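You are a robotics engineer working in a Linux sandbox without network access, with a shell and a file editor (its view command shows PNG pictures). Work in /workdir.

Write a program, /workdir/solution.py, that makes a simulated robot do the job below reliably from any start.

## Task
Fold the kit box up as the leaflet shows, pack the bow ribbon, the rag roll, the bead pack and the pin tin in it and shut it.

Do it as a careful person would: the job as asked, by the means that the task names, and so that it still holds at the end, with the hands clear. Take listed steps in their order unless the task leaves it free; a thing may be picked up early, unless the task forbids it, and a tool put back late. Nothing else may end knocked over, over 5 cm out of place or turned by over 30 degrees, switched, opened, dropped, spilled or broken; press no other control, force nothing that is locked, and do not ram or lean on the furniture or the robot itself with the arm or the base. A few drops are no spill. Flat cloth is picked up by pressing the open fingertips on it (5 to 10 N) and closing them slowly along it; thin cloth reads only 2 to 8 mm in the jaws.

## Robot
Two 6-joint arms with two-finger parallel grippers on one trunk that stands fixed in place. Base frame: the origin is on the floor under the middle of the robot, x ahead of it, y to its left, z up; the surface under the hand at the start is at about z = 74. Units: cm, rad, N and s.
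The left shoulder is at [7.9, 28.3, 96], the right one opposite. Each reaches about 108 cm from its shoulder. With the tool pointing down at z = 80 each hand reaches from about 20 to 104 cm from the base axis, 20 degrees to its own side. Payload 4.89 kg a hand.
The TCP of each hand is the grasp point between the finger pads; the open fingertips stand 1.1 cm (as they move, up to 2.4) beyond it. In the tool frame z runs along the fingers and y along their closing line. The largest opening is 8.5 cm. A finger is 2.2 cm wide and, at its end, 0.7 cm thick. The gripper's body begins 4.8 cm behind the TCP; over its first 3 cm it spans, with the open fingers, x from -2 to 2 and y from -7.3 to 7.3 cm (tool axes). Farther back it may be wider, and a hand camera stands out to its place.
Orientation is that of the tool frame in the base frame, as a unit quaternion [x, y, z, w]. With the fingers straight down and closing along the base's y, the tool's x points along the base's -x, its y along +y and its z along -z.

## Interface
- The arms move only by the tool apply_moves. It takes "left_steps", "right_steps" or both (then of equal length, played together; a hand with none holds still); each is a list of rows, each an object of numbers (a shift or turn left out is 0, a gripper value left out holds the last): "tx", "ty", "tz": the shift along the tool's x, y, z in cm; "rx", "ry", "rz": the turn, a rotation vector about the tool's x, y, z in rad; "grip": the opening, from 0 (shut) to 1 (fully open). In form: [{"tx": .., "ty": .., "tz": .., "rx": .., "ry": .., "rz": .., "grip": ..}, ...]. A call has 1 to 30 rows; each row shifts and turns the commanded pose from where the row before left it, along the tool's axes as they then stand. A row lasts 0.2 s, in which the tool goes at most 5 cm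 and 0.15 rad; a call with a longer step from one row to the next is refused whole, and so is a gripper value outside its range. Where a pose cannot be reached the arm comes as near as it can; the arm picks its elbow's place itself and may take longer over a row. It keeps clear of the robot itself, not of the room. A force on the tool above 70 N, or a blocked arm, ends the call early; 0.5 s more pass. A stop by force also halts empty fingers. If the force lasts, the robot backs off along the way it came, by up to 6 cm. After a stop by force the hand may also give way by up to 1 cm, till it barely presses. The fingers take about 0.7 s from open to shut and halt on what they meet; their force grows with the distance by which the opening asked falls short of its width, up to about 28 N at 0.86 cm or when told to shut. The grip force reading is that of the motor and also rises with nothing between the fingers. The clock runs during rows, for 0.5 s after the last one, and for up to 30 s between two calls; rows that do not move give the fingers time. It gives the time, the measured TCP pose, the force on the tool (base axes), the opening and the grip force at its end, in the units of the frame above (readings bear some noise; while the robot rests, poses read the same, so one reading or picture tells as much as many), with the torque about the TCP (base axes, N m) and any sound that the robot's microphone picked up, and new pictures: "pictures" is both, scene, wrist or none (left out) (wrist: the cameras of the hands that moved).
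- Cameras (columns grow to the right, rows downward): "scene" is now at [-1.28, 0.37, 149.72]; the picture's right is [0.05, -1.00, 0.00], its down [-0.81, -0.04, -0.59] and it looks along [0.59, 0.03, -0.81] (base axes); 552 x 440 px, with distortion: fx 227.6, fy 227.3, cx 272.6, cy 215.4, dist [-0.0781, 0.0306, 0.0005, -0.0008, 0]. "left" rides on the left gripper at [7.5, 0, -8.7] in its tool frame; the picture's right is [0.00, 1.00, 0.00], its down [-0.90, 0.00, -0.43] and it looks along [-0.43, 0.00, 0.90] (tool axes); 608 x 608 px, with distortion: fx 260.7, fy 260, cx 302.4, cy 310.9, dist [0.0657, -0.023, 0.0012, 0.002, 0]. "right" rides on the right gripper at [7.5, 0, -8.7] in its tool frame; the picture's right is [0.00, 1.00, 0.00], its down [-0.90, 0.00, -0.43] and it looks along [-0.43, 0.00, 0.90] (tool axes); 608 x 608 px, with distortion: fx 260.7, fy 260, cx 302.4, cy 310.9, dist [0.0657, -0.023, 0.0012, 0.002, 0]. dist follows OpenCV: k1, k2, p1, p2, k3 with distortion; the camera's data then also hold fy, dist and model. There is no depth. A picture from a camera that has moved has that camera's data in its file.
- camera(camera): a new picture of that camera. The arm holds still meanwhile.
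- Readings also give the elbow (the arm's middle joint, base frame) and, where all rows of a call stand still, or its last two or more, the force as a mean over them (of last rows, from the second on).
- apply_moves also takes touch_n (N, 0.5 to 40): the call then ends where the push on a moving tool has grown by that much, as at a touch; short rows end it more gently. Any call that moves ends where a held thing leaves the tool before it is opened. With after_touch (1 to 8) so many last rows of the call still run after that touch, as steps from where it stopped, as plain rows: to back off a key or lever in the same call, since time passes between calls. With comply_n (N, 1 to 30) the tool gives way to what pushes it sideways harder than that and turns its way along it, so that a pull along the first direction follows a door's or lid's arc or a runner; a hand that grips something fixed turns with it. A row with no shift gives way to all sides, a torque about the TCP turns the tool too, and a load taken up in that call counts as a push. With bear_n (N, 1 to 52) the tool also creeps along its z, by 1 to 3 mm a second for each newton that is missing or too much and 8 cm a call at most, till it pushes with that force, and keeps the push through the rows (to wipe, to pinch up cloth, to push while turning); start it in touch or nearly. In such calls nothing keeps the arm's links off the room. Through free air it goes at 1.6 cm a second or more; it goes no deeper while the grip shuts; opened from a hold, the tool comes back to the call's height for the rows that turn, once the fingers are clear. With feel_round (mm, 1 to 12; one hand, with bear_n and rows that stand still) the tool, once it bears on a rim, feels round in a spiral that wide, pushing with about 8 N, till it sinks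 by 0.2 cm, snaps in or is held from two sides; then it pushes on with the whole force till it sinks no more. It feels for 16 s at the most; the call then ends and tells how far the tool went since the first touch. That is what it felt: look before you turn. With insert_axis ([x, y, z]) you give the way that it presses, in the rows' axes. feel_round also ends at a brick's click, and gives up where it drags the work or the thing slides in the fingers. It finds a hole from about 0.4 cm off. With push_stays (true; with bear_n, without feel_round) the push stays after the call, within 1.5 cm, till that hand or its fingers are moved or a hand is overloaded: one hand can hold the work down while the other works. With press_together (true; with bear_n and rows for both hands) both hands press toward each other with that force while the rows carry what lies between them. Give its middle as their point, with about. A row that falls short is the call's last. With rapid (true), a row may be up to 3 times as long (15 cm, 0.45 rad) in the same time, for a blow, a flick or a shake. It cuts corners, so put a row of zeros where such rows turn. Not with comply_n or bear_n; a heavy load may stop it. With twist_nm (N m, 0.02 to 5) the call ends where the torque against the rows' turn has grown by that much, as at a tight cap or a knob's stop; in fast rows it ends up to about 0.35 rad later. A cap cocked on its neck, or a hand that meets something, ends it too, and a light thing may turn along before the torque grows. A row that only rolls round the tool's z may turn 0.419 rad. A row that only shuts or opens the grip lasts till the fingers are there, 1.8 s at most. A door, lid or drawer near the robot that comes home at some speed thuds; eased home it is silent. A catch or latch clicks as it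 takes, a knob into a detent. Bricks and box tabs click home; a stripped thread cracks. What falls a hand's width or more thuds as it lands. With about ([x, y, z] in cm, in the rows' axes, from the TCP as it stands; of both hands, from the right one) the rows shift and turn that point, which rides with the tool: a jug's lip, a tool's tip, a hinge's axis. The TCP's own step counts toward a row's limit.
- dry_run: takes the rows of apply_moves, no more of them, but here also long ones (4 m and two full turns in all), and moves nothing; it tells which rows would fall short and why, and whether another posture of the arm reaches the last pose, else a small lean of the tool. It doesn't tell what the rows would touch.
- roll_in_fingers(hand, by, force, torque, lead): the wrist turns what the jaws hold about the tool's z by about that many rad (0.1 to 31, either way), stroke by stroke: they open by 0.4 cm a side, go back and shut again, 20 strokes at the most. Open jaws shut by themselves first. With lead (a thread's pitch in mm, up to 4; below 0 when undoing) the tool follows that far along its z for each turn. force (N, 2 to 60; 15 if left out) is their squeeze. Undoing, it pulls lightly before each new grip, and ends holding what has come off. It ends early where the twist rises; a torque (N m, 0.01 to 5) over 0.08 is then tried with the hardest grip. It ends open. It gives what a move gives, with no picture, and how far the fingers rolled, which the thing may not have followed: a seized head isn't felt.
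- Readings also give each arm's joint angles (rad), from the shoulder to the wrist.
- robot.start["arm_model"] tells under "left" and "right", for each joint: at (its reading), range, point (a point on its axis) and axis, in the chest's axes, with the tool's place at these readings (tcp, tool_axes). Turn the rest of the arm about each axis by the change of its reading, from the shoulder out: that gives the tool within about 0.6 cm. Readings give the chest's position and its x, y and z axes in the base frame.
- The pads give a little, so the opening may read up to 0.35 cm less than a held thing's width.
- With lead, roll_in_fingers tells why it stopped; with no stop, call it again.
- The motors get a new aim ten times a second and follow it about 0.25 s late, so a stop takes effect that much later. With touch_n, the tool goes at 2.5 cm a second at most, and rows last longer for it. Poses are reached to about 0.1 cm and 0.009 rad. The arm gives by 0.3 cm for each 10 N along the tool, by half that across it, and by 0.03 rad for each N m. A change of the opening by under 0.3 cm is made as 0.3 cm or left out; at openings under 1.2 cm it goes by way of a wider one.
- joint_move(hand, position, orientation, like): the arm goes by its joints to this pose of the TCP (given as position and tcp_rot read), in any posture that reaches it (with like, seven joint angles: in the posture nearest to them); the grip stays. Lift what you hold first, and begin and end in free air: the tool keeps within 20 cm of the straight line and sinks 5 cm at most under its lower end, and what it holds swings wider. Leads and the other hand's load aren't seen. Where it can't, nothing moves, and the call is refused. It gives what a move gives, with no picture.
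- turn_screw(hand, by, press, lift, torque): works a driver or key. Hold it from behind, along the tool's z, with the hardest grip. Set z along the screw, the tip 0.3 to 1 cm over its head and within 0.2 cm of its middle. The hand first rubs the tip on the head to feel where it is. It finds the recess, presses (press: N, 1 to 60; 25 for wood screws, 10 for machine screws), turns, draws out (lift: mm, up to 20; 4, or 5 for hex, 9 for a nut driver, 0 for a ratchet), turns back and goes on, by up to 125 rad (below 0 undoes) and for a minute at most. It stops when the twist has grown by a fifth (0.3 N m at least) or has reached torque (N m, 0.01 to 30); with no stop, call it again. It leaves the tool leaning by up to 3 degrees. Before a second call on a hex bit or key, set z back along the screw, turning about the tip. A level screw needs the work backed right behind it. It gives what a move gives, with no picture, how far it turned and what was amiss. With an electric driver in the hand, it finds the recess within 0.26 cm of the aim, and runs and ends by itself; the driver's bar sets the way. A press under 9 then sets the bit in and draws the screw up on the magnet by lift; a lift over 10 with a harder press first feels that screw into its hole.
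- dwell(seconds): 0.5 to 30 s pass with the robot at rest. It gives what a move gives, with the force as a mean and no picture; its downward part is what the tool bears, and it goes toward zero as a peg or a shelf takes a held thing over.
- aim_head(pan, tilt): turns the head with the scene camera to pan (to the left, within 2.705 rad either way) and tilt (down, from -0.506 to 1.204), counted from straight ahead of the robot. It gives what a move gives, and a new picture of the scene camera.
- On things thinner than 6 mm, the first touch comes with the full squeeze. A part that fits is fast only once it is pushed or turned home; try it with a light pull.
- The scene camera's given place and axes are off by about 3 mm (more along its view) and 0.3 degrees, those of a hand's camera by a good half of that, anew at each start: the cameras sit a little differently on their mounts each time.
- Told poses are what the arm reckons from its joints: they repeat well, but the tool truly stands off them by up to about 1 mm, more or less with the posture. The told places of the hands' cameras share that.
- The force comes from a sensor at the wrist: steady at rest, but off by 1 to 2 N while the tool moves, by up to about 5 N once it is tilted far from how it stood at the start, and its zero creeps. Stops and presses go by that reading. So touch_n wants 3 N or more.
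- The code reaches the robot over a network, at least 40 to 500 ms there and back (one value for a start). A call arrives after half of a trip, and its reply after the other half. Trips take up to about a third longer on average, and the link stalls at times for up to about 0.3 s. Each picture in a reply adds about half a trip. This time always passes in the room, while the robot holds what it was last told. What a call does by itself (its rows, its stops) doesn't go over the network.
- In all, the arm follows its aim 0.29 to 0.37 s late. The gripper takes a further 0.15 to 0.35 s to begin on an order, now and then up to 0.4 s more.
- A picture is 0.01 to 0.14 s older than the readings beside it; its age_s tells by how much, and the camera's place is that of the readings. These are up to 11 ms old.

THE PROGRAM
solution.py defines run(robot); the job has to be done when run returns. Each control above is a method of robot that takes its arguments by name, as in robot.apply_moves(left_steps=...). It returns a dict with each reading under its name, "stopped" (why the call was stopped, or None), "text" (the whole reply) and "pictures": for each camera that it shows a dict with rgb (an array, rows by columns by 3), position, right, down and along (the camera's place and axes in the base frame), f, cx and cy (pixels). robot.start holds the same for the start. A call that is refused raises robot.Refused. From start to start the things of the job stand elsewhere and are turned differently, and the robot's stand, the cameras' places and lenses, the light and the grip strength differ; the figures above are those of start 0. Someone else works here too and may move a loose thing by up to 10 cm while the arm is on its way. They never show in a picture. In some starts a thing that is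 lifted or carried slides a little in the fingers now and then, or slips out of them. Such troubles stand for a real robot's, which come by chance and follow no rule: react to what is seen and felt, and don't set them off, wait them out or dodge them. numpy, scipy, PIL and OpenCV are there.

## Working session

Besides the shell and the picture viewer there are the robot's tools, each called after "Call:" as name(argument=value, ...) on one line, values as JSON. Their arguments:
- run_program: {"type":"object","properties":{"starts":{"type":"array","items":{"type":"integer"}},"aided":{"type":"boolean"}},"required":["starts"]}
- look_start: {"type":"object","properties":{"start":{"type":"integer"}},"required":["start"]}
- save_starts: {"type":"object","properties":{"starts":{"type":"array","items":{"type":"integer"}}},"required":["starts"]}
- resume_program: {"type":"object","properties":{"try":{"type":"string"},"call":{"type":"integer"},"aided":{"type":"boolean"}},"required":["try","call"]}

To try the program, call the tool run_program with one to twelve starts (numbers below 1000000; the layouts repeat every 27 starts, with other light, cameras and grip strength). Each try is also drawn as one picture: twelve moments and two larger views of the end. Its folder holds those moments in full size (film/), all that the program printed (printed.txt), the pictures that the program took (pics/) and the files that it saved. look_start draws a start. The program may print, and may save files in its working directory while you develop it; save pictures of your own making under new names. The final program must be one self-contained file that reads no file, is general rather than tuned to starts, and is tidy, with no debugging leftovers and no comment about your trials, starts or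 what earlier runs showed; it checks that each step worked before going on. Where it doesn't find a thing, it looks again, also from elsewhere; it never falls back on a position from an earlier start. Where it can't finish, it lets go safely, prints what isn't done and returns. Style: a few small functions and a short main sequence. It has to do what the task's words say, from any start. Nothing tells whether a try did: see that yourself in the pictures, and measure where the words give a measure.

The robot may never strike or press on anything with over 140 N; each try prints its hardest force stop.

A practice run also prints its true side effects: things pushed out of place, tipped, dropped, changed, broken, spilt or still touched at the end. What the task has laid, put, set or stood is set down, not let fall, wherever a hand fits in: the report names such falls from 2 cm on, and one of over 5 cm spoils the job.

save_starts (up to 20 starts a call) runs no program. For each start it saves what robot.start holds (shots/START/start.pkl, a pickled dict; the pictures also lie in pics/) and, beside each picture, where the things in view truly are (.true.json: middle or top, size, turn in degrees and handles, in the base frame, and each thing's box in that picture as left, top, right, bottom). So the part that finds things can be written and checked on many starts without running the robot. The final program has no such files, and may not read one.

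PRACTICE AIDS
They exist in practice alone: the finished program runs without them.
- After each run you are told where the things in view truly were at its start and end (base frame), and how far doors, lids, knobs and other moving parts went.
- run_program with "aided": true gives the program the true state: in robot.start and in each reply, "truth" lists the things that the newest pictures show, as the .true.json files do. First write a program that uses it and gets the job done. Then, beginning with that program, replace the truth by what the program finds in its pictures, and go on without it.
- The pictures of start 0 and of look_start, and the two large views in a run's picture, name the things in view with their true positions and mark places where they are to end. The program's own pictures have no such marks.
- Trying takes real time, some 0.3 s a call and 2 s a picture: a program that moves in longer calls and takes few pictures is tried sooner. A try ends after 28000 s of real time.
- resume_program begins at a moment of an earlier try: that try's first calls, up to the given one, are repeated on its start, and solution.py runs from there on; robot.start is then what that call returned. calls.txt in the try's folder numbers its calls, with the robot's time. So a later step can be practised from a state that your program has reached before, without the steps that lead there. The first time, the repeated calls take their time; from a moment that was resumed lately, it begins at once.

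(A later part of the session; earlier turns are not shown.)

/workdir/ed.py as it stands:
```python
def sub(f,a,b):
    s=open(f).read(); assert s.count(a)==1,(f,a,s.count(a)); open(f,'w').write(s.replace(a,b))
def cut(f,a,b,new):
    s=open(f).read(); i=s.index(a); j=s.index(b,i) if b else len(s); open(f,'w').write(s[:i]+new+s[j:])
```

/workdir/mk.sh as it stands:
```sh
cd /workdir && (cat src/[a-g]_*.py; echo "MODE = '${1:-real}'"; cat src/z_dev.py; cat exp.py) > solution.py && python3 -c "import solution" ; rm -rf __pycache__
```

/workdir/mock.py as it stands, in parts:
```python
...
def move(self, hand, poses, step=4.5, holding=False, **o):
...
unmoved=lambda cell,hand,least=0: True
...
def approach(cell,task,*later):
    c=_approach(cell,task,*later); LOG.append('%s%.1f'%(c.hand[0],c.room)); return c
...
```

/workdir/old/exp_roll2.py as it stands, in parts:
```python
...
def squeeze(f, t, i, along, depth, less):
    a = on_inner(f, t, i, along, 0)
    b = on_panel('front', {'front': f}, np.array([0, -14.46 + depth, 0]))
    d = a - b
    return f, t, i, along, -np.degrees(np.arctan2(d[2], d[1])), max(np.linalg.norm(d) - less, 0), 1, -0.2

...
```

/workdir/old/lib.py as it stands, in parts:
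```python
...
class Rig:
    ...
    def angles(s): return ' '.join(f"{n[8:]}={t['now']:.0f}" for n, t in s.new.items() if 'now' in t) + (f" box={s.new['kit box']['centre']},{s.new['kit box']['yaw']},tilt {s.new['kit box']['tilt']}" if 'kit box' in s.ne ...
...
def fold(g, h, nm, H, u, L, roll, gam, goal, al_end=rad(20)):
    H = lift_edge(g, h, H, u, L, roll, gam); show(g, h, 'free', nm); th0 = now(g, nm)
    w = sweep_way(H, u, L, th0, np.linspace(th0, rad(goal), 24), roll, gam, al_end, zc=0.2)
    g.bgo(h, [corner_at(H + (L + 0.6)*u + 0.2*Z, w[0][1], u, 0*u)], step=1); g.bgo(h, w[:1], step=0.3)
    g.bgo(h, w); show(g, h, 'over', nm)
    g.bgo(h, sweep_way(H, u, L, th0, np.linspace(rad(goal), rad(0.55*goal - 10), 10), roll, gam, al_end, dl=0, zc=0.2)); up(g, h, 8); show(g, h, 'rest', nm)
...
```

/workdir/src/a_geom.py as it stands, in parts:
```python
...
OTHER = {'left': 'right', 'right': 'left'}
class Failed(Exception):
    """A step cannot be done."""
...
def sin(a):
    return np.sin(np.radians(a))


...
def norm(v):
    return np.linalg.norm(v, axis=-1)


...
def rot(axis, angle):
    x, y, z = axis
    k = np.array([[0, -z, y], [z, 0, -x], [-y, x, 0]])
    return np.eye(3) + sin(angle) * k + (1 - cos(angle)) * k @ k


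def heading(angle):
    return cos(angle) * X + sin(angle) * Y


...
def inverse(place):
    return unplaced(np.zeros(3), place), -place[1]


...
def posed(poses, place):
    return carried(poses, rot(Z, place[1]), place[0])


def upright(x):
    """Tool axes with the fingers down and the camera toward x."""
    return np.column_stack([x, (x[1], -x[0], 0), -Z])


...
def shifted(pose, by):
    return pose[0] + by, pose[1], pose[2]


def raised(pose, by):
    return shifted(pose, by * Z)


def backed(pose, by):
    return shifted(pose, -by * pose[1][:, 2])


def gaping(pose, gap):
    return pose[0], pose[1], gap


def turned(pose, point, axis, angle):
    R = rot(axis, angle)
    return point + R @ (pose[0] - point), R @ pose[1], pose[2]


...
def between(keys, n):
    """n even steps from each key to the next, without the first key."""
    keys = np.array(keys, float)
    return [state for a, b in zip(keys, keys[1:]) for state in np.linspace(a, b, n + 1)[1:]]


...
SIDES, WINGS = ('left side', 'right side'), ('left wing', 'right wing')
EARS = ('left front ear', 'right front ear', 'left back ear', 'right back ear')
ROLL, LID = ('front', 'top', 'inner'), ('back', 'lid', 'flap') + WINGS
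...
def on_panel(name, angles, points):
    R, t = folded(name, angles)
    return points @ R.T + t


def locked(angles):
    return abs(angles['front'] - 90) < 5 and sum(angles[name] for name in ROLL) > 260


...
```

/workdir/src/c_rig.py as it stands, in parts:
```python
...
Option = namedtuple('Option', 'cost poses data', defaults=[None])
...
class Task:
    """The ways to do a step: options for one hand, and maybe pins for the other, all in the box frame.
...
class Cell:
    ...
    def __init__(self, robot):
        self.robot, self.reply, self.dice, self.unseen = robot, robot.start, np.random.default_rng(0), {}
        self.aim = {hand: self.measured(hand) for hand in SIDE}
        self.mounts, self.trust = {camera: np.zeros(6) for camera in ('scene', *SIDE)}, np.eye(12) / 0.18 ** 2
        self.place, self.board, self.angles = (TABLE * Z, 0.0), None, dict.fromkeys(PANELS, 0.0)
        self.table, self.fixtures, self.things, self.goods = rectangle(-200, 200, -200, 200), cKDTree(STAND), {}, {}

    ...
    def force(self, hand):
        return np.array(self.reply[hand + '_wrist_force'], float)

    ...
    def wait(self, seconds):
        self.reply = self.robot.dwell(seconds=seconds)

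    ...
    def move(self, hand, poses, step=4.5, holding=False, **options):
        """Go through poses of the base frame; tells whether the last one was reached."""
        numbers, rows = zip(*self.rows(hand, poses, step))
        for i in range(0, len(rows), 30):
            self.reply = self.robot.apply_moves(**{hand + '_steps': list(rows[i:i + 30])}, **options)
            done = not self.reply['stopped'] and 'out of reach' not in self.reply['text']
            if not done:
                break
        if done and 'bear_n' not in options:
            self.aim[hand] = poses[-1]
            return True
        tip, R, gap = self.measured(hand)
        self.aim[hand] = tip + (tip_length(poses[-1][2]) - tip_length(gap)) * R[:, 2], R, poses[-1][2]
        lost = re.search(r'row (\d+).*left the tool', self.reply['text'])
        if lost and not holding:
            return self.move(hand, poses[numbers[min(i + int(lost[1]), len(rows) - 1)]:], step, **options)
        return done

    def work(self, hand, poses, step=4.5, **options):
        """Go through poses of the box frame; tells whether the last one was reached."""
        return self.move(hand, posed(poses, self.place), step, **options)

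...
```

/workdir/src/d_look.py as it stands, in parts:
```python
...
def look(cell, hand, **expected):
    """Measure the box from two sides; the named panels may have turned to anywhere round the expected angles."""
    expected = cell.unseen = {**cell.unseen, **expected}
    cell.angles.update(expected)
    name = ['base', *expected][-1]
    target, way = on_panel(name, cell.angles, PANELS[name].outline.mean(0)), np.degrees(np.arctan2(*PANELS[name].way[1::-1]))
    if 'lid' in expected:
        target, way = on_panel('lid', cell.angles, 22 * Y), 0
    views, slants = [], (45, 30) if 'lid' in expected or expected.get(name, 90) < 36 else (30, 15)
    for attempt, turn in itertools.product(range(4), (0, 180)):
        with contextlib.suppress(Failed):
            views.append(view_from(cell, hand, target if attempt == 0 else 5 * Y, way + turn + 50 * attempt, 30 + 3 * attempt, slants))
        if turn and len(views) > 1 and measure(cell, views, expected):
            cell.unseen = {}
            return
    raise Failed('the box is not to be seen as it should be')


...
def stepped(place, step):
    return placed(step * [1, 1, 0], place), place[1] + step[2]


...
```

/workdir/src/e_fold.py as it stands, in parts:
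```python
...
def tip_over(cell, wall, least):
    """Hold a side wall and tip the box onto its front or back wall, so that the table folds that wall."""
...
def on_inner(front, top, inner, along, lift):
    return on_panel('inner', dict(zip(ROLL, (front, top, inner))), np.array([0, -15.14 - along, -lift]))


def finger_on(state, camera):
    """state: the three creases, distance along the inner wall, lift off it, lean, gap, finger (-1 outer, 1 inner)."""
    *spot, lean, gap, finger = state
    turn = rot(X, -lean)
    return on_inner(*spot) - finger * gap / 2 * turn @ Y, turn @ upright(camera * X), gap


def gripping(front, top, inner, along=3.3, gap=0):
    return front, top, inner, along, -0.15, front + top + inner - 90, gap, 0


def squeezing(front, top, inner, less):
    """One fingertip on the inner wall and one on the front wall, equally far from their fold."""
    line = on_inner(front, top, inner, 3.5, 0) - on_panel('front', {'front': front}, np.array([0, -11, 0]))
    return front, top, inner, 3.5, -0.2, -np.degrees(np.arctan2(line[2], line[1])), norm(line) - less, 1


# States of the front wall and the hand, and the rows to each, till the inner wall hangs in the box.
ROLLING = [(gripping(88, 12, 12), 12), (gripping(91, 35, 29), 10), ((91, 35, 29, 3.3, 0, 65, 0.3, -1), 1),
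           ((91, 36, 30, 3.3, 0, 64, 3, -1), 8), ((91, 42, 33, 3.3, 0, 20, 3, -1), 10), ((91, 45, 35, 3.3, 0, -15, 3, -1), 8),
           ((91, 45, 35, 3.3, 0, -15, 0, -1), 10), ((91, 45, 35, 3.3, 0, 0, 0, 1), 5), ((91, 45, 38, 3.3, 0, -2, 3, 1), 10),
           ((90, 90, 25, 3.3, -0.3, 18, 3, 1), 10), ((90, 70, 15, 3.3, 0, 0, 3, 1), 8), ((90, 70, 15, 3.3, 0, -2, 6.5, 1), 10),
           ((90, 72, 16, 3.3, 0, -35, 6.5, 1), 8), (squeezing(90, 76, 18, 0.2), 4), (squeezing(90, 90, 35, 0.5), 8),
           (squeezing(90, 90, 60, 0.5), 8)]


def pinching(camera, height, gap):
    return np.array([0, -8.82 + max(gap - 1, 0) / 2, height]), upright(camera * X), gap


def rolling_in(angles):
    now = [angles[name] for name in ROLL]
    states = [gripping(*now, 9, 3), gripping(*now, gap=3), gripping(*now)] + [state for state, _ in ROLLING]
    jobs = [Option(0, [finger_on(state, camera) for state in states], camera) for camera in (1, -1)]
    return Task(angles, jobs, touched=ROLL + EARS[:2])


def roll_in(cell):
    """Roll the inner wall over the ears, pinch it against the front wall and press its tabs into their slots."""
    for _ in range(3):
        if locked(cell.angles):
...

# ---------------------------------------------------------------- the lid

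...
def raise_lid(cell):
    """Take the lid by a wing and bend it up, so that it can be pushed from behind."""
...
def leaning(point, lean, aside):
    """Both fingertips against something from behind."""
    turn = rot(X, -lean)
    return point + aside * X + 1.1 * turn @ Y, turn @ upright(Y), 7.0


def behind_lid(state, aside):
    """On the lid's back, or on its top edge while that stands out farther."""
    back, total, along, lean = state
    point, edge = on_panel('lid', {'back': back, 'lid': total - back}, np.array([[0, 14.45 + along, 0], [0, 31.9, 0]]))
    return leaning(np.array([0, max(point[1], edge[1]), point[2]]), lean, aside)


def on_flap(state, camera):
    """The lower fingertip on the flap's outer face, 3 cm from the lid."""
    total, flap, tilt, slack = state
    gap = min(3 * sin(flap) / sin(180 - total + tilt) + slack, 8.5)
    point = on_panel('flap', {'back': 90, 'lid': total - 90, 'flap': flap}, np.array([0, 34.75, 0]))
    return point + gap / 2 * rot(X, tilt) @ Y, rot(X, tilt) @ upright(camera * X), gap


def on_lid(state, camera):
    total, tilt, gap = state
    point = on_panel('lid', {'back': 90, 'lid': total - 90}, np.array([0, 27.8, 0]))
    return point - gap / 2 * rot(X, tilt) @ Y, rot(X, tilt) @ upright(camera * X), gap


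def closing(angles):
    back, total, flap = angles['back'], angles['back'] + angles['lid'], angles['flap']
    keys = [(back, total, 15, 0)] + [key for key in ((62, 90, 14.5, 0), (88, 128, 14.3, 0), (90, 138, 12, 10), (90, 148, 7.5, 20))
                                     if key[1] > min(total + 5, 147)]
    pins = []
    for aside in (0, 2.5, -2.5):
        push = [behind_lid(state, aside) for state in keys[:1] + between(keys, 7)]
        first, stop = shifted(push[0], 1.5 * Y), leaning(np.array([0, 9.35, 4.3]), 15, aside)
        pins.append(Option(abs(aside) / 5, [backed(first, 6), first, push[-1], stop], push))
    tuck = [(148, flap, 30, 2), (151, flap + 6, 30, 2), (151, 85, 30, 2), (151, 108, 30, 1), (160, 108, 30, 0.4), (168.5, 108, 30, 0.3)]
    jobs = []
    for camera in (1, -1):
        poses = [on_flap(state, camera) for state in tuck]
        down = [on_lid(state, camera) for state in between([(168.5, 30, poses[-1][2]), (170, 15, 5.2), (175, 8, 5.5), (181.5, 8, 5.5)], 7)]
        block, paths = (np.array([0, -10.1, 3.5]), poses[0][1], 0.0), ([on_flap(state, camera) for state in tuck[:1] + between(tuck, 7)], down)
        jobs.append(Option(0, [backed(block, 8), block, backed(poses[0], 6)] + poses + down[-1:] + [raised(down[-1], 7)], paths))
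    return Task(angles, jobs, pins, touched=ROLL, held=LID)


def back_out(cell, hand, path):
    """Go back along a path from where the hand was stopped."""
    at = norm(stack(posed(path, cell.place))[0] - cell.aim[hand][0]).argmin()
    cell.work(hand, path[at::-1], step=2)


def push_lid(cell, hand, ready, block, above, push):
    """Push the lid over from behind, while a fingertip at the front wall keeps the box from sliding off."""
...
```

```bash
cd /workdir && cat ed.py && python3 - <<'E'
from ed import *
f='src/e_fold.py'
cut(f,"def finger_on(state, camera):","# ---------------------------------------------------------------- the lid",'''def finger_on(state, camera):
    """state: the box's drift, the three creases, distance along the inner wall, lift off it, lean, gap, finger (-1 outer, 1 inner)."""
    drift, *spot, lean, gap, finger = state
    turn = rot(X, -lean)
    return on_inner(*spot) + drift * Y - finger * gap / 2 * turn @ Y, turn @ upright(camera * X), gap


def gripping(front, top, inner, along=3.3, gap=0):
    return 0, front, top, inner, along, -0.15, front + top + inner - 90, gap, 0


def squeezing(top, inner, less):
    """One fingertip on the inner wall and one on the front wall, equally far from their fold."""
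    line = on_inner(90, top, inner, 3.5, 0) - on_panel('front', {'front': 90}, np.array([0, -11, 0]))
    return 1, 90, top, inner, 3.5, -0.2, -np.degrees(np.arctan2(line[2], line[1])), norm(line) - less, 1


# States of the front wall and the hand, and the rows to each: bend the wall in the jaws, hold it down
# with the outer finger, hand it over to the inner one, reach round the front wall and squeeze.
ROLLING = [(gripping(88, 12, 12), 12), (gripping(91, 35, 29), 10), ((0, 91, 35, 29, 3.3, 0, 65, 0.3, -1), 1),
           ((0, 91, 36, 30, 3.3, 0, 64, 3, -1), 8), ((0, 91, 42, 33, 3.3, 0, 20, 3, -1), 10), ((0, 91, 45, 35, 3.3, 0, -15, 3, -1), 8),
           ((0.3, 91, 45, 35, 3.3, 0, -15, 0, -1), 14), ((0.4, 91, 45, 35, 3.3, 0, 0, 0, 1), 5),
           ((0.6, 91, 50, 34, 3.3, 0, 5, 6.5, 1), 24), ((0.6, 91, 60, 28, 3.3, 0, -35, 6.5, 1), 10),
           (squeezing(68, 22, 0.2), 6), (squeezing(90, 35, 0.5), 8), (squeezing(90, 60, 0.5), 8)]


def pinching(camera, height, gap):
    return np.array([0, -7.82 + max(gap - 1, 0) / 2, height]), upright(camera * X), gap


def rolling_in(angles):
    now = [angles[name] for name in ROLL]
    states = [gripping(*now, 9, 3), gripping(*now, gap=3), gripping(*now)] + [state for state, _ in ROLLING]
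    jobs = [Option(0, [finger_on(state, camera) for state in states], camera) for camera in (1, -1)]
    return Task(angles, jobs, touched=EARS[:2], held=ROLL)


def pinch_walls(cell, hand, camera):
    """Shut the jaws on the front wall, the ears and the inner wall; tells whether these lie flat together."""
    shut = pinching(camera, 1, 0)
    cell.work(hand, [pinching(camera, 1, gap) for gap in (3.2, 2.8, 2.4, 2, 1.6, 1.2)] + [shut] * 6)
    for lean in (0, 6, -6, 0, 6, -6, 0):
        if cell.reply[hand + '_finger_gap'] > 1.15:
            cell.work(hand, [turned(shut, shut[0], X, lean)] * 12)
    return 0.7 < cell.reply[hand + '_finger_gap'] <= 1.15


def lock_in(cell, hand, camera):
    """Draw the pinched inner wall down till both its tabs click, and press the wall's top flat."""
    shut, heard, tries = pinching(camera, 1, 0), cell.clicks, 0
    cell.work(hand, [pinching(camera, z, 3.2) for z in (2.2, 2.2, 2.2, 1.5)])
    while tries < 3 and cell.clicks < heard + 2 and pinch_walls(cell, hand, camera):
        cell.work(hand, [raised(shut, -1.8)] * 3 + [shut], step=0.3)
        cell.work(hand, [gaping(shut, 3.2)] * 4)
        tries += 1
    cell.work(hand, [gaping(shut, 8.5)] * 6 + [raised(gaping(shut, 8.5), 9)])
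    if tries:
        top = shifted(shut, 0.1 * Y + 3 * Z)
        cell.work(hand, [raised(top, 5)] * 5 + [raised(top, 2), top, top, raised(top, 7)], step=0.7)


def roll_in(cell):
    """Roll the inner wall over the ears and lock it."""
    for _ in range(3):
        if locked(cell.angles):
            return cell.angles.update(dict.fromkeys(SIDES + EARS[:2] + ROLL, 90.0))
        tip_over(cell, 'front', 35)
        _, _, hand, (_, (_, around, grip, *_), camera), _ = approach(cell, rolling_in(cell.angles))
        cell.work(hand, [around] + [grip] * 5, step=2)
        state = gripping(*(cell.angles[name] for name in ROLL))
        for key, n in ROLLING:
            cell.work(hand, [finger_on(s, camera) for s in between([state, key], n)])
            state = key
        lock_in(cell, hand, camera)
        cell.place = stepped(cell.place, Y)
        look(cell, hand, front=90, top=90, inner=90)
    raise Failed('the inner wall does not lock')


''')
f='src/c_rig.py'
sub(f,"self.robot, self.reply, self.dice, self.unseen = robot, robot.start, np.random.default_rng(0), {}","self.robot, self.reply, self.dice, self.unseen, self.clicks = robot, robot.start, np.random.default_rng(0), {}, 0")
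sub(f,"""            done = not self.reply['stopped']""","""            self.clicks += self.reply['text'].count('click')
            done = not self.reply['stopped']""")
E
grep -n "def roll_in" -B3 -A3 src/e_fold.py; grep -n "the lid$" -B4 -A3 src/e_fold.py; for s in 30 34 43 46 47 48 49 33 45; do echo == $s; awk '/raise_lid|shut_lid/{p=1} p' runs/088_start$s/log.txt | cut -c1-170 | head -42 > /tmp/l$s.txt; done; cat /tmp/l30.txt
```

```text
def sub(f,a,b):
    s=open(f).read(); assert s.count(a)==1,(f,a,s.count(a)); open(f,'w').write(s.replace(a,b))
def cut(f,a,b,new):
    s=open(f).read(); i=s.index(a); j=s.index(b,i) if b else len(s); open(f,'w').write(s[:i]+new+s[j:])
287-        cell.work(hand, [raised(top, 5)] * 5 + [raised(top, 2), top, top, raised(top, 7)], step=0.7)
288-
289-
290:def roll_in(cell):
291-    """Roll the inner wall over the ears and lock it."""
292-    for _ in range(3):
293-        if locked(cell.angles):
304-        look(cell, hand, front=90, top=90, inner=90)
305-    raise Failed('the inner wall does not lock')
306-
307-
308:# ---------------------------------------------------------------- the lid
309-
310-def lifting_lid(angles):
311-    states = between([(angles['back'], angles['lid']), (40, 56)], 14) + between([(40, 56), (42, 25)], 7)
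== 30
== 34
== 43
== 46
== 47
== 48
== 49
== 33
== 45
[1791] raise_lid right room 2.5 cost 0.3
[1830]        ba=34 li=17 lbe=92 moved -0.1 0.7 -1.1 s 0.76 || fl:65/70
[1840] raise_lid right room 2.5 cost 0.3
[1878]        ba=35 li=18 fl=69 moved 0.4 0.3 1.1 s 0.80 
[1898] shut_lid left room 1.3 cost 0.0
[1900]    ! force left push_lid 1375 [ 1.4  0.9 -0.2] gap 0.0
[1906]    ! force right push_lid 1376 [-0.2  1.7  0.8] gap 7.0
[1907]    ! force left push_lid 1377 [ 0.9  0.8 -0.9] gap 5.2
[1910]    ! force right push_lid 1378 [0.4 1.4 1.9] gap 7.0
[1910]         moved -0.0 -0.3 0.2 s 0.61 || li:58/53
[1914]    ! force left tuck_in 1386 [0.9 0.7 0.2] gap 5.5
[1916]    ! force right tuck_in 1387 [-0.4  1.  -0.1] gap 7.0
[1920]    ! force left tuck_in 1388 [ 0.7 -4.8  9.1] gap 5.5
[1922]    ! left tuck_in 1389 stopped in row 7 (left hand): the force on the tool changed by as much as was asked; the commanded pose now lies on the row's line, as far a
[1924]    ! force right tuck_in 1392 [-0.2  0.9 -0.9] gap 7.0
[1947]        ba=41 li=32 fl=70 lbe=90 rbe=90 moved -0.1 -2.7 -0.1 s 0.77 
[1964] shut_lid left room 1.9 cost 0.0
[1966]    ! force left push_lid 1375 [ 1.2  0.9 -0.3] gap 0.0
[1972]    ! force right push_lid 1376 [0.4 1.1 0.8] gap 7.0
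[1974]    ! force left push_lid 1377 [ 0.8  0.8 -0.7] gap 5.2
[1976]    ! force right push_lid 1378 [0.  0.4 1.7] gap 7.0
[1976]        NO FIT moved 0.0 0.0 0.0 s 0.53 0.53 
[1985]    ! force left tuck_in 1386 [1.1 0.4 0.3] gap 5.2
[1987]    ! force right tuck_in 1387 [-0.   0.8 -0.8] gap 7.0
[1990]    ! force left tuck_in 1388 [ 0.4 -0.9  0.5] gap 4.2
[1998]    ! force left tuck_in 1389 [1.4 0.9 1.1] gap 5.4
[2000]    ! force left tuck_in 1391 [0.9 0.3 1.5] gap 5.4
[2002]    ! force right tuck_in 1392 [-0.3  1.  -0.6] gap 7.0
[2034]    ! force left tuck_in 1395 [ 1.   0.5 -0.4] gap 5.4
[2036]    ! force left tuck_in 1396 [ 1.3  0.4 -0.3] gap 5.4
[2053]        ba=89 li=91 fl=87 rbe=78 moved -0.0 0.0 0.2 s 0.79 || rbe:78/90
[2053] END run [] fr=90 to=90 in=90 ba=89 li=91 fl=87 ls=90 lw=93 lfe=90 lbe=90 rs=90 rw=92 rfe=90 rbe=78 cpu 104
```

```bash
cd /workdir && for s in 34 46 47; do echo == $s; grep -v "force .* \(push_lid 137[567]\|tuck_in 13\(87\|92\|95\|96\)\)" /tmp/l$s.txt | cut -c1-150; done; for s in 33 43 45 48 49; do echo == $s; grep  "raise_lid\|moved\|NO FIT\|1388\|1389" /tmp/l$s.txt | cut -c1-130; done
```

```text
== 34
[1690] raise_lid right room 2.5 cost 0.5
[1716]        ba=34 li=16 fl=65 moved 0.3 -0.3 1.2 s 0.78 || fl:65/70
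[1734] raise_lid right room 2.5 cost 0.5
[1760]        ba=35 li=19 moved 0.1 0.1 0.7 s 0.79 || fl:65/70
[1760] slide [ 4. -8. 12.]
[1801]        rbe=88 moved -0.1 0.1 -0.4 s 0.79 || fl:65/70
[1801]    short by [-0.1  0.1] 0
[1816] shut_lid left room 1.5 cost 0.0
[1828]    ! force right push_lid 1378 [-0.6  0.1  2.2] gap 7.0
[1828]        rbe=90 moved -0.1 -0.7 -0.3 s 0.57 || li:58/53
[1831]    ! force left tuck_in 1386 [ 0.2 -3.1  2.7] gap 5.3
[1838]    ! force left tuck_in 1388 [  2.4 -12.7  10. ] gap 6.0
[1841]    ! left tuck_in 1389 stopped in row 12 (left hand): the force on the tool changed by as much as was asked; the commanded pose now lies on the
[1863]        ba=58 li=32 fl=76 lw=89 moved -0.4 4.3 -0.1 s 0.53 0.69 || ba:58/49 li:32/46 fl:76/41
[1863] slide [ 0. -4.  0.]
[1929]        NO FIT moved 0.0 0.0 0.0 s 0.26 0.50 || ba:58/17 li:32/59 fl:76/50 OFF [-2.9  0.8 11.9]
[1946]        NO FIT moved 0.0 0.0 0.0 s 0.31 0.56 || ba:58/17 li:32/40 fl:76/50 OFF [-3.   0.7 10.9]
[1968]        NO FIT moved 0.0 0.0 0.0 s 0.31 0.55 || ba:58/17 li:32/40 fl:76/50 OFF [-3.   0.7 10.9]
[1996]        NO FIT moved 0.0 0.0 0.0 s 0.31 0.55 || ba:58/17 li:32/40 fl:76/50 OFF [-3.   0.7 10.9]
      failed: the box is not to be seen as it should be ['look', 'slide', 'slide']
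[1996] END persist ['the box is not to be seen as it should be'] fr=90 to=90 in=90 ba=58 li=32 fl=76 ls=90 lw=89 lfe=90 lbe=87 rs=90 rw=91 rfe=90 rbe=
[2035]        NO FIT moved 0.0 0.0 0.0 s 0.27 0.50 || ba:58/14 li:32/41 fl:76/55 OFF [-3.   0.7 11. ]
[2051]        NO FIT moved 0.0 0.0 0.0 s 0.31 0.55 || ba:58/14 li:32/40 fl:76/50 OFF [-3.   0.7 11. ]
[2072]        NO FIT moved 0.0 0.0 0.0 s 0.31 0.55 || ba:58/14 li:32/40 fl:76/50 OFF [-3.   0.7 11. ]
[2100]        NO FIT moved 0.0 0.0 0.0 s 0.31 0.55 || ba:58/14 li:32/40 fl:76/50 OFF [-3.   0.7 11. ]
      failed: the box is not to be seen as it should be ['look', 'persist', 'run']
[2100] END persist ['the box is not to be seen as it should be'] fr=90 to=90 in=90 ba=58 li=32 fl=76 ls=90 lw=89 lfe=90 lbe=87 rs=90 rw=91 rfe=90 rbe=
[2139]        NO FIT moved 0.0 0.0 0.0 s 0.26 0.49 || ba:58/11 li:32/41 fl:76/60 OFF [-3.   0.7 11.1]
[2155]        NO FIT moved 0.0 0.0 0.0 s 0.29 0.55 || ba:58/11 li:32/40 fl:76/50 OFF [-3.   0.7 11.2]
[2175]        NO FIT moved 0.0 0.0 0.0 s 0.30 0.55 || ba:58/11 li:32/40 fl:76/50 OFF [-3.   0.7 11.2]
[2204]        NO FIT moved 0.0 0.0 0.0 s 0.29 0.55 || ba:58/11 li:32/40 fl:76/50 OFF [-3.   0.7 11.2]
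      failed: the box is not to be seen as it should be ['look', 'persist', 'run']
[2204] END run ['the box is not to be seen as it should be'] fr=90 to=90 in=90 ba=58 li=32 fl=76 ls=90 lw=89 lfe=90 lbe=87 rs=90 rw=91 rfe=90 rbe=90 c
== 46
[1866] raise_lid right room 2.5 cost 0.5
[1885]        ba=41 li=17 moved -0.4 0.3 -1.4 s 0.79 
[1885] slide [ 8. -4. 18.]
[1918]         moved -0.1 -1.3 -0.1 s 0.68 
[1918]    short by [ 0.2 -1.3] 0
[1929] shut_lid left room 1.9 cost 0.0
[1940]    ! force right push_lid 1378 [1.  0.3 0.8] gap 7.0
[1940]        NO FIT moved 0.0 0.0 0.0 s 0.47 0.47 || li:58/54 OFF [ 0.   0.7 -0.3]
[1948]    ! force left tuck_in 1386 [-0.4 -3.2  3.5] gap 5.5
[1954]    ! force left tuck_in 1388 [  2.1 -11.2  14.3] gap 5.3
[1957]    ! left tuck_in 1389 stopped in row 12 (left hand): the force on the tool changed by as much as was asked; the commanded pose now lies on the
[1982]        ba=47 li=38 fl=71 lw=91 moved 0.1 0.5 0.2 s 0.76 
[1999] shut_lid left room 1.9 cost 0.0
[2011]    ! force right push_lid 1378 [ 0.8  1.3 13.5] gap 7.2
[2011]        NO FIT moved 0.0 0.0 0.0 s 0.47 0.47 || ba:90/84 li:58/66 lbe:90/94 rbe:89/93 OFF [0.  0.3 0.1]
[2020]    ! force left tuck_in 1386 [-1.2 -2.3  1.1] gap 5.2
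[2026]    ! force left tuck_in 1388 [-1.8 -3.5  2.2] gap 4.3
[2029]    ! left tuck_in 1389 stopped in row 15 (left hand): the force on the tool changed by as much as was asked; the commanded pose now lies on the
[2055]        ba=46 li=44 fl=71 lbe=87 moved -0.1 0.8 0.1 s 0.74 
[2073] shut_lid left room 1.4 cost 0.0
[2085]    ! force right push_lid 1378 [ 0.8 -0.3  0. ] gap 7.0
[2085]        li=60 lbe=90 moved 0.0 0.0 0.1 s 0.62 || ba:89/84 li:60/66
[2089]    ! force left tuck_in 1386 [-0.5 -2.2  1.2] gap 5.5
[2094]    ! force left tuck_in 1388 [-1.3 -3.   1.6] gap 4.3
[2098]    ! left tuck_in 1389 stopped in row 15 (left hand): the force on the tool changed by as much as was asked; the commanded pose now lies on the
[2124]        ba=47 li=44 fl=71 lbe=87 rbe=87 moved -0.1 0.7 -0.2 s 0.76 
      failed: the lid does not stay shut ['shut_lid', 'persist', 'run']
== 47
[1888] raise_lid right room 2.5 cost 0.4
[1917]        ba=36 li=16 lbe=92 moved 0.4 -0.1 0.9 s 0.79 
[1917] slide [ 0. -4. -6.]
[1957]         moved 0.0 -0.0 0.1 s 0.78 
[1957]    short by [ 0. -0.] -0
[1973] shut_lid left room 1.9 cost 0.0
[1985]    ! force right push_lid 1378 [-0.9 -0.9  1.9] gap 7.0
[1985]         moved -0.1 -0.5 -0.7 s 0.59 
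[1988]    ! force left tuck_in 1386 [-0.2  0.8  2. ] gap 5.2
[1994]    ! force left tuck_in 1388 [-0.1 -1.1  2.9] gap 4.4
[1998]    ! left tuck_in 1389 stopped in row 15 (left hand): the force on the tool changed by as much as was asked; the commanded pose now lies on the
[2033]        ba=97 li=72 fl=90 moved -0.2 1.5 -0.3 s 0.72 || ba:97/87 li:72/82 OFF [ 0.  1. -0.]
      failed: there is no room for the hands ['bring', 'approach', 'approach']
[2033] END persist ['there is no room for the hands'] fr=90 to=90 in=90 ba=97 li=72 fl=90 ls=90 lw=91 lfe=90 lbe=92 rs=90 rw=92 rfe=90 rbe=92 cpu 133
[2078]        fl=92 moved -0.0 -0.1 0.1 s 0.64 || ba:97/87 li:71/82 OFF [-0.  1.  0.]
      failed: there is no room for the hands ['bring', 'approach', 'approach']
[2078] END persist ['there is no room for the hands'] fr=90 to=90 in=90 ba=97 li=71 fl=92 ls=90 lw=91 lfe=90 lbe=92 rs=90 rw=92 rfe=90 rbe=92 cpu 153
[2114]        lbe=87 moved -0.0 -0.0 -0.0 s 0.66 || ba:98/87 li:71/82 OFF [-0.   0.9  0. ]
      failed: there is no room for the hands ['bring', 'approach', 'approach']
[2114] END run ['there is no room for the hands'] fr=90 to=90 in=90 ba=98 li=71 fl=94 ls=90 lw=91 lfe=90 lbe=87 rs=90 rw=92 rfe=90 rbe=93 cpu 172
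== 33
[1895] raise_lid right room 2.5 cost 0.4
[1934]        ba=36 li=17 moved 0.2 -0.2 0.9 s 0.76 
[1973]        lbe=88 moved -0.1 0.1 0.1 s 0.79 
[2003]         moved 0.2 -0.1 -0.1 s 0.68 
[2015]    ! force left tuck_in 1388 [ 0.1 -3.4  1.6] gap 4.3
[2023]    ! force left tuck_in 1389 [-0.6 -1.3  1.4] gap 5.5
[2076]        ba=89 li=89 fl=72 lbe=72 moved 0.0 -0.0 0.0 s 0.84 || fl:72/88
== 43
[2099] raise_lid right room 2.5 cost 0.4
[2120]        ba=38 li=19 moved -0.5 0.0 -1.4 s 0.78 
[2155]         moved 0.1 0.1 0.4 s 0.75 
[2185]         moved 0.0 -0.4 -0.2 s 0.67 
[2195]    ! force left tuck_in 1388 [ 2.2 -6.3 10.2] gap 5.6
[2198]    ! left tuck_in 1389 stopped in row 8 (left hand): the force on the tool changed by as much as was asked; the commanded p
[2224]        ba=45 li=37 fl=73 moved 0.4 -4.3 -0.1 s 0.54 0.80 
[2266]         moved 0.0 -0.0 -0.2 s 0.60 || ba:89/84 li:59/65
[2276]    ! force left tuck_in 1388 [-0.1 -0.9  1.5] gap 4.4
[2285]    ! force left tuck_in 1389 [ 0.4 -0.4  1.4] gap 5.5
[2338]        ba=88 li=91 fl=73 rbe=75 moved 0.0 0.3 -0.1 s 0.83 || fl:73/86
== 45
[1856] raise_lid right room 2.5 cost 0.5
[1875]        ba=37 li=18 moved 0.4 0.1 0.8 s 0.74 
[1917]         moved -0.0 0.1 -0.4 s 0.71 
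[1946]         moved 0.0 -0.2 0.0 s 0.75 
[1955]    ! force left tuck_in 1388 [ 1.3 -2.8  1.3] gap 4.2
[1962]    ! force left tuck_in 1389 [ 0.7 -1.2  1.5] gap 5.4
[2013]        ba=88 li=90 fl=71 moved -0.0 -0.2 0.2 s 0.85 || fl:71/88
== 48
[1560] raise_lid right room 2.5 cost 0.5
[1580]        ba=37 li=17 moved 0.4 -0.2 0.9 s 0.79 
[1613]         moved 0.1 -0.1 -0.1 s 0.74 
[1641]        li=56 moved -0.2 -0.4 -0.3 s 0.65 
[1650]    ! force left tuck_in 1388 [ 1.7 -5.1  8.7] gap 5.5
[1653]    ! left tuck_in 1389 stopped in row 9 (left hand): the force on the tool changed by as much as was asked; the commanded p
[1669]        ba=43 li=39 fl=68 moved -0.3 -3.3 -0.2 s 0.49 0.76 
[1708]        NO FIT moved 0.0 0.0 0.0 s 0.56 0.56 || ba:90/85 li:58/66
[1721]    ! force left tuck_in 1388 [-1.5 -1.9  2.6] gap 4.4
[1730]    ! force left tuck_in 1389 [-1.2 -0.1  1.5] gap 5.6
[1785]        ba=89 li=90 fl=72 moved 0.0 -0.1 -0.1 s 0.79 || fl:72/86
== 49
[2387] raise_lid right room 2.5 cost 0.4
[2406]        ba=37 li=13 moved -0.5 0.5 -1.2 s 0.75 
[2428] raise_lid left room 2.5 cost 0.3
[2451]        ba=37 li=20 moved 0.3 0.1 1.0 s 0.77 
[2479]         moved 0.1 -0.1 -0.3 s 0.75 
[2501]         moved -0.1 -0.1 -0.2 s 0.67 
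[2511]    ! force left tuck_in 1388 [ 1.4 -5.   9.6] gap 5.5
[2513]    ! left tuck_in 1389 stopped in row 8 (left hand): the force on the tool changed by as much as was asked; the commanded p
[2539]        ba=42 li=32 fl=69 lbe=95 rbe=95 moved -0.0 -3.4 -0.3 s 0.74 || lbe:95/90 rbe:95/90
[2571]         moved 0.0 0.2 0.3 s 0.61 || lbe:95/90 rbe:95/90
[2580]    ! force left tuck_in 1388 [ 1.2 -2.   2.3] gap 4.4
[2588]    ! force left tuck_in 1389 [ 0.8 -0.5  1.3] gap 5.6
[2643]        ba=88 li=94 fl=84 moved 0.0 -0.0 -0.2 s 0.78 || lbe:95/90 rbe:95/90
```

```bash
cd /workdir && python3 - <<'E'
from ed import *
f='src/e_fold.py'
cut(f,"def on_flap(state, camera):",None,'''def on_flap(state, camera):
    """One fingertip on the flap, 2.6 cm from the lid, and the other just over the lid."""
    total, flap, tilt, slack = state
    gap = 2.6 * sin(flap) / sin(180 - total + tilt) + slack
    point = on_panel('flap', {'back': 90, 'lid': total - 90, 'flap': flap}, np.array([0, 34.35, 0]))
    return point + gap / 2 * rot(X, tilt) @ Y, rot(X, tilt) @ upright(camera * X), gap


def on_lid(state, camera):
    total, tilt, gap = state
    point = on_panel('lid', {'back': 90, 'lid': total - 90}, np.array([0, 28.3, 0]))
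    return point - gap / 2 * rot(X, tilt) @ Y, rot(X, tilt) @ upright(camera * X), gap


def closing(angles):
    """One hand pushes the lid over.  The other follows the flap's arc till it meets it, wherever it stands, and tucks it in."""
    back, total = angles['back'], angles['back'] + angles['lid']
    keys = [(back, total, 15, 0)] + [key for key in ((62, 90, 14.5, 0), (88, 128, 14.3, 0), (90, 138, 12, 10), (90, 155, 7.5, 20))
                                     if key[1] > min(total + 5, 154)]
    pins = []
    for aside in (0, 2.5, -2.5):
        push = [behind_lid(state, aside) for state in keys[:1] + between(keys, 7)]
        first, stop = shifted(push[0], 1.5 * Y), leaning(np.array([0, 9.35, 4.3]), 15, aside)
        pins.append(Option(abs(aside) / 5, [backed(first, 6), first, push[-1], stop], push))
    tuck = [(145, 64, 12, 0.9), (158, 70, 15, 0.3), (158, 88, 22, 0.3), (159, 108, 30, 0.3), (167, 108, 30, 0.3)]
    jobs = []
    for camera in (1, -1):
        poses = [on_flap(state, camera) for state in tuck]
        down = [on_lid(state, camera) for state in between([(167, 30, poses[-1][2]), (171, 16, 4.8), (175, 8, 5.2), (181.5, 8, 5.2)], 7)]
        block, paths = (np.array([0, -10.1, 3.5]), poses[-1][1], 0.0), ([on_flap(state, camera) for state in tuck[:1] + between(tuck, 7)], down)
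        jobs.append(Option(0, [backed(block, 8), block, backed(poses[0], 5)] + poses + down[-1:] + [raised(down[-1], 7)], paths))
    return Task(angles, jobs, pins, touched=ROLL, held=LID)


def push_lid(cell, hand, ready, block, above, push):
    """Push the lid over from behind, while a fingertip at the front wall keeps the box from sliding off."""
    cell.work(hand, [backed(block, 2), block], step=2)
    cell.work(OTHER[hand], push[:-7])
    cell.work(hand, [ready])
    cell.work(OTHER[hand], push[-7:])
    cell.work(hand, [above])
    cell.place = stepped(cell.place, -0.3 * Y)
    cell.angles.update(back=88, lid=65)
    return norm(cell.force(OTHER[hand])) < 30 and unmoved(cell, hand, 0.3)


def hold_down(cell, hand, pose):
    """Keep the lid pressed till its creases have set, and let go gently."""
    cell.wait(30)
    cell.work(hand, [raised(pose, 1)], step=0.2)
    cell.work(hand, [raised(pose, 7)], step=1)


def tuck_in(cell, hand, above, tuck, down, stop):
    """Bend the flap in behind the front wall and press the lid down, while the other hand backs the box."""
    rear = OTHER[hand]
    cell.work(hand, tuck[:8], step=2)
    cell.work(rear, [shifted(stop, Y + 4 * Z), shifted(stop, Y), stop], step=2)
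    cell.work(hand, tuck[8:22])
    tucked = cell.work(hand, tuck[22:] + down[:-4], touch_n=10)
    if tucked:
        cell.work(hand, down[-4:])
    cell.work(rear, [shifted(stop, Y), shifted(stop, 8 * Y + Z)], step=2)
    if tucked:
        hold_down(cell, hand, down[-1])
    else:
        tip, R, gap = cell.aim[hand]
        cell.move(hand, [raised((tip, R, gap + 1), z) for z in (0, 0, 0.5, 1, 2, 4, 8, 12)], step=2)
    return tucked


def close_over(cell):
    raise_lid(cell)
    _, _, hand, (_, (ready, block, above, *_), (tuck, down)), (_, (behind, first, _, stop), push) = approach(cell, closing(cell.angles))
    if not push_lid(cell, hand, ready, block, above, [first] + push):
        cell.work(OTHER[hand], push[::-1] + [first, behind])
    elif tuck_in(cell, hand, above, tuck, down, stop):
        return look(cell, hand, back=88, lid=91, flap=89)
    look(cell, hand, back=50, lid=40, flap=72)


def pressing(angles):
    totals, jobs = np.linspace(angles['back'] + angles['lid'] - 6, 181.5, 14), []
    for way in range(0, 360, 45):
        path = [(on_lid((total, 0, 0), 1)[0], upright(heading(way)), 0.0) for total in totals]
        jobs.append(Option(0, [raised(path[0], 6), path[-1]], path))
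    return Task(angles, jobs, touched=ROLL + LID)


def press_lid(cell):
    """Press home a lid whose flap is already behind the front wall."""
    _, _, hand, (_, _, path), _ = approach(cell, pressing(cell.angles))
    cell.work(hand, path, step=1, touch_n=25)
    hold_down(cell, hand, posed([cell.aim[hand]], inverse(cell.place))[0])
    look(cell, hand, back=88, lid=91, flap=89)


def shut_lid(cell):
    for tries_left in (3, 2, 1, 0):
        total = cell.angles['back'] + cell.angles['lid']
        if total > 176:
            return
        if not tries_left:
            raise Failed('the lid does not stay shut')
        (press_lid if total > 158 else close_over)(cell)
''')
f='src/d_look.py'
sub(f,"""    expected = cell.unseen = {**cell.unseen, **expected}
""","""    loose = {name: cell.angles[name] for name in LID[:3] if cell.angles['lid'] > 5}
    expected = cell.unseen = {**loose, **cell.unseen, **expected}
""")
E
: > exp.py; sh mk.sh real; cat mock.py
```

```text
"""Offline walk through the whole job with a robot that follows every row."""
import sys, time, pickle, os, glob, traceback
import numpy as np
src=''.join(open(f).read() for f in sorted(glob.glob('src/[a-f]_*.py')))
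exec(compile(src,'all','exec'))
from devutil import truth, start
np.set_printoptions(precision=1, suppress=True)
LOG=[]
class Robot:
    def __init__(s, st): s.start=dict(st); s.start.pop('pictures')
    def dwell(s, seconds): return s.start
def move(self, hand, poses, step=4.5, holding=False, **o):
    sp,j=arm_spheres(hand,poses); ap=apart(sp,arm_spheres(OTHER[hand],[self.aim[OTHER[hand]]])[0]).min()
    fx=(self.fixtures.query(sp[:,4:])[0]-RADII[4:]).min()
    if os.environ.get('DBG') and j.min()<-0.2: print(hand,j,wrist_roll(hand,*stack(poses)))
    if min(j.min(),ap,fx)<-0.2: LOG.append('!%s j%.1f a%.1f f%.1f'%(sys._getframe(2).f_code.co_name,j.min(),ap,fx))
    self.rows_=getattr(self,'rows_',0)+len(list(self.rows(hand,poses,step)))
    self.aim[hand]=poses[-1]; self.reply[hand+'_finger_gap']=0.9
    f=sys._getframe(1)
    if f.f_code.co_name=='transfer':
        v=f.f_back.f_locals; self.reply[hand+'_finger_gap']=v['width']
        if o.get('touch_n')==5: self.true_goods[v['name']]=(poses[-1][0]-1.2*poses[-1][1][:,2])*[1,1,0]+74.3*Z,self.place[1]; LOG.append('%s%.1f/%.1f'%(hand[0],v['choice'].room,v['choice'].job.cost))
    return True
Cell.move=move; Cell.view=lambda self,c: None
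measure=lambda cell,views,expected: True
unmoved=lambda cell,hand,least=0: True
_slide=slide
def slide(cell,step):
    LOG.append('slide%s'%step); _slide(cell,step)
_approach=approach
def approach(cell,task,*later):
    c=_approach(cell,task,*later); LOG.append('%s%.1f'%(c.hand[0],c.room)); return c
def explain(cell,task):
    for hand in task.hands:
      for h,opts,card in ((hand,task.jobs,task.untouched),(OTHER[hand],task.pins,task.card)):
        rows=[]
        for o in opts:
            P=posed(o.poses,cell.place); sp,room=cell.room(h,P,cell.place,task.card,card,task.tips); j=arm_spheres(h,P)[1]
            th=cell.fixtures.query(sp)[0]-RADII; th[:,:4]+=1
            rows.append((room.min(),room,j,th.min(1),th.argmin(1)))
        if rows: print('   ',h,'job' if opts is task.jobs else 'pin','room %s joints %s things %s %s'%max(rows,key=lambda r:r[0])[1:])
_choose=Cell.choose
def choose(self,task,place):
    self.last=task; return _choose(self,task,place)
Cell.choose=choose
def layout(s):
    if not os.path.exists('layouts.pkl'): raise SystemExit('no layouts')
    return pickle.load(open('layouts.pkl','rb'))[s]
def note_goods(cell,view,near):
    for n,p in cell.true_goods.items():
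        if norm((p[0]-near)[:2])<24: cell.goods[n]=p
    avoid_goods(cell)
def walk(s):
    L=layout(s); cell=Cell(Robot(start(s))); cell.place=L['box']; cell.table=L['table']; cell.true_goods=dict(L['goods']); cell.board=L['board']
    cell.avoid(board=placed(sheet(BOARD+0.9*Z),L['board']),walls=wall_points(L['table']*[1,0.97,1]+[3,0,0]),leaflet=leaflet_points(L['leaflet']),goods=placed(sheet(rectangle(-3, 3, -15.5, 15.5, 3.4)), cell.board))
    steps=[(raise_sides,)]+[(fold_ear,n) for n in EARS]+[(tip_over,'front',35),(roll_in,)]+[(fold_up,n,88,146,0.5,168) for n in WINGS]+[(fold_up,'flap',58,132,0.5,0),(tip_over,'back',28),*[(pack,)]*int(os.environ.get('PACK',1)),(shut_lid,)]
    if os.environ.get('ONLY'):
        steps=steps[-2:]; cell.angles.update({**dict.fromkeys(SIDES+EARS+ROLL+WINGS,90.),'flap':71,'back':33})
    t=time.time(); LOG.clear()
    try:
        for f,*a in steps:
            LOG.append('| '+(''.join(w[0] for w in a[0].split()) if a else f.__name__[:4])+':'); f(cell,*a)
        LOG.append('OK')
    except Failed as e: explain(cell,cell.last); LOG.append('FAILED %s in %s'%(e,[f.name for f in traceback.extract_tb(sys.exc_info()[2])][1:]))
    out=[]
    for l in LOG:
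        if not out or out[-1]!=l: out.append(l)
    print(s,' '.join(out),'%.0fs %d rows'%(time.time()-t,cell.rows_),flush=True); return cell
if __name__=='__main__':
    for s in (map(int,sys.argv[1:]) if sys.argv[1:] else range(27)): walk(s)
```

```bash
cd /workdir && grep -n back_out src/*.py; (ONLY=1 PACK=0 timeout 550 python3 mock.py $(seq 0 13) > o1.txt 2>&1 &  ONLY=1 PACK=0 timeout 550 python3 mock.py $(seq 14 26) > o2.txt 2>&1; wait); cat o1.txt o2.txt | cut -c1-200
```

```text
0 | b: | shut: r2.5 l1.5 OK 0s 338 rows
1 | b: | shut: r2.5 slide[ 2. -4.  6.] l1.5 OK 2s 477 rows
2 | b: | shut: r2.5 l2.0 OK 1s 395 rows
3 | b: | shut: r2.5 l2.0 OK 0s 337 rows
4 | b: | shut: r2.5 slide[ 2. -6.  0.] l1.5 OK 4s 425 rows
5 | b: | shut: r2.5 slide[-4. -2.  0.] l1.5 OK 2s 482 rows
6 | b: | shut: r2.5 slide[ 4. -4. 12.] l1.5 OK 3s 506 rows
7 | b: | shut: r2.4 slide[-4. -8.  0.] l1.5 OK 6s 556 rows
8 | b: | shut: r2.5 l1.5 OK 0s 349 rows
9 | b: | shut: r2.5 slide[-4. -4.  0.] l1.5 OK 3s 503 rows
10 | b: | shut: r2.5 l1.5 OK 0s 324 rows
11 | b: | shut: r2.5 slide[-2. -2.  0.] l1.5 OK 1s 569 rows
12 | b: | shut: l2.5 l1.5 OK 0s 349 rows
13 | b: | shut: r2.5 slide[ 0. -2. -6.] l2.0 OK 1s 409 rows
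14 | b: | shut: r2.5 l1.5 OK 0s 321 rows
15 | b: | shut: r2.5 l1.5 OK 0s 310 rows
16 | b: | shut: r2.5 slide[-2.  0.  0.] l1.5 OK 1s 473 rows
17 | b: | shut: r2.5 l1.5 OK 0s 307 rows
18 | b: | shut: r2.5 slide[  4. -14.  12.] l1.5 OK 12s 540 rows
19 | b: | shut: r2.5 slide[ 0. -4.  0.] l2.0 OK 1s 435 rows
20 | b: | shut: r2.5 slide[ -2. -12. -12.] l1.5 OK 9s 572 rows
21 | b: | shut: r2.5 slide[ -2. -12.   6.] l1.7 OK 8s 569 rows
22 | b: | shut: r2.5 l1.5 OK 0s 344 rows
23 | b: | shut: r2.5 slide[12. -6. 18.] l1.5 OK 9s 490 rows
24 | b: | shut: r2.5 slide[ 0. -8.  0.] l2.0 OK 4s 561 rows
25 | b: | shut: r2.5 slide[ 4. -4.  0.] l1.5 OK 2s 532 rows
26 | b: | shut: r2.5 slide[ -4.  -4. -12.] l1.5 OK 3s 518 rows
```

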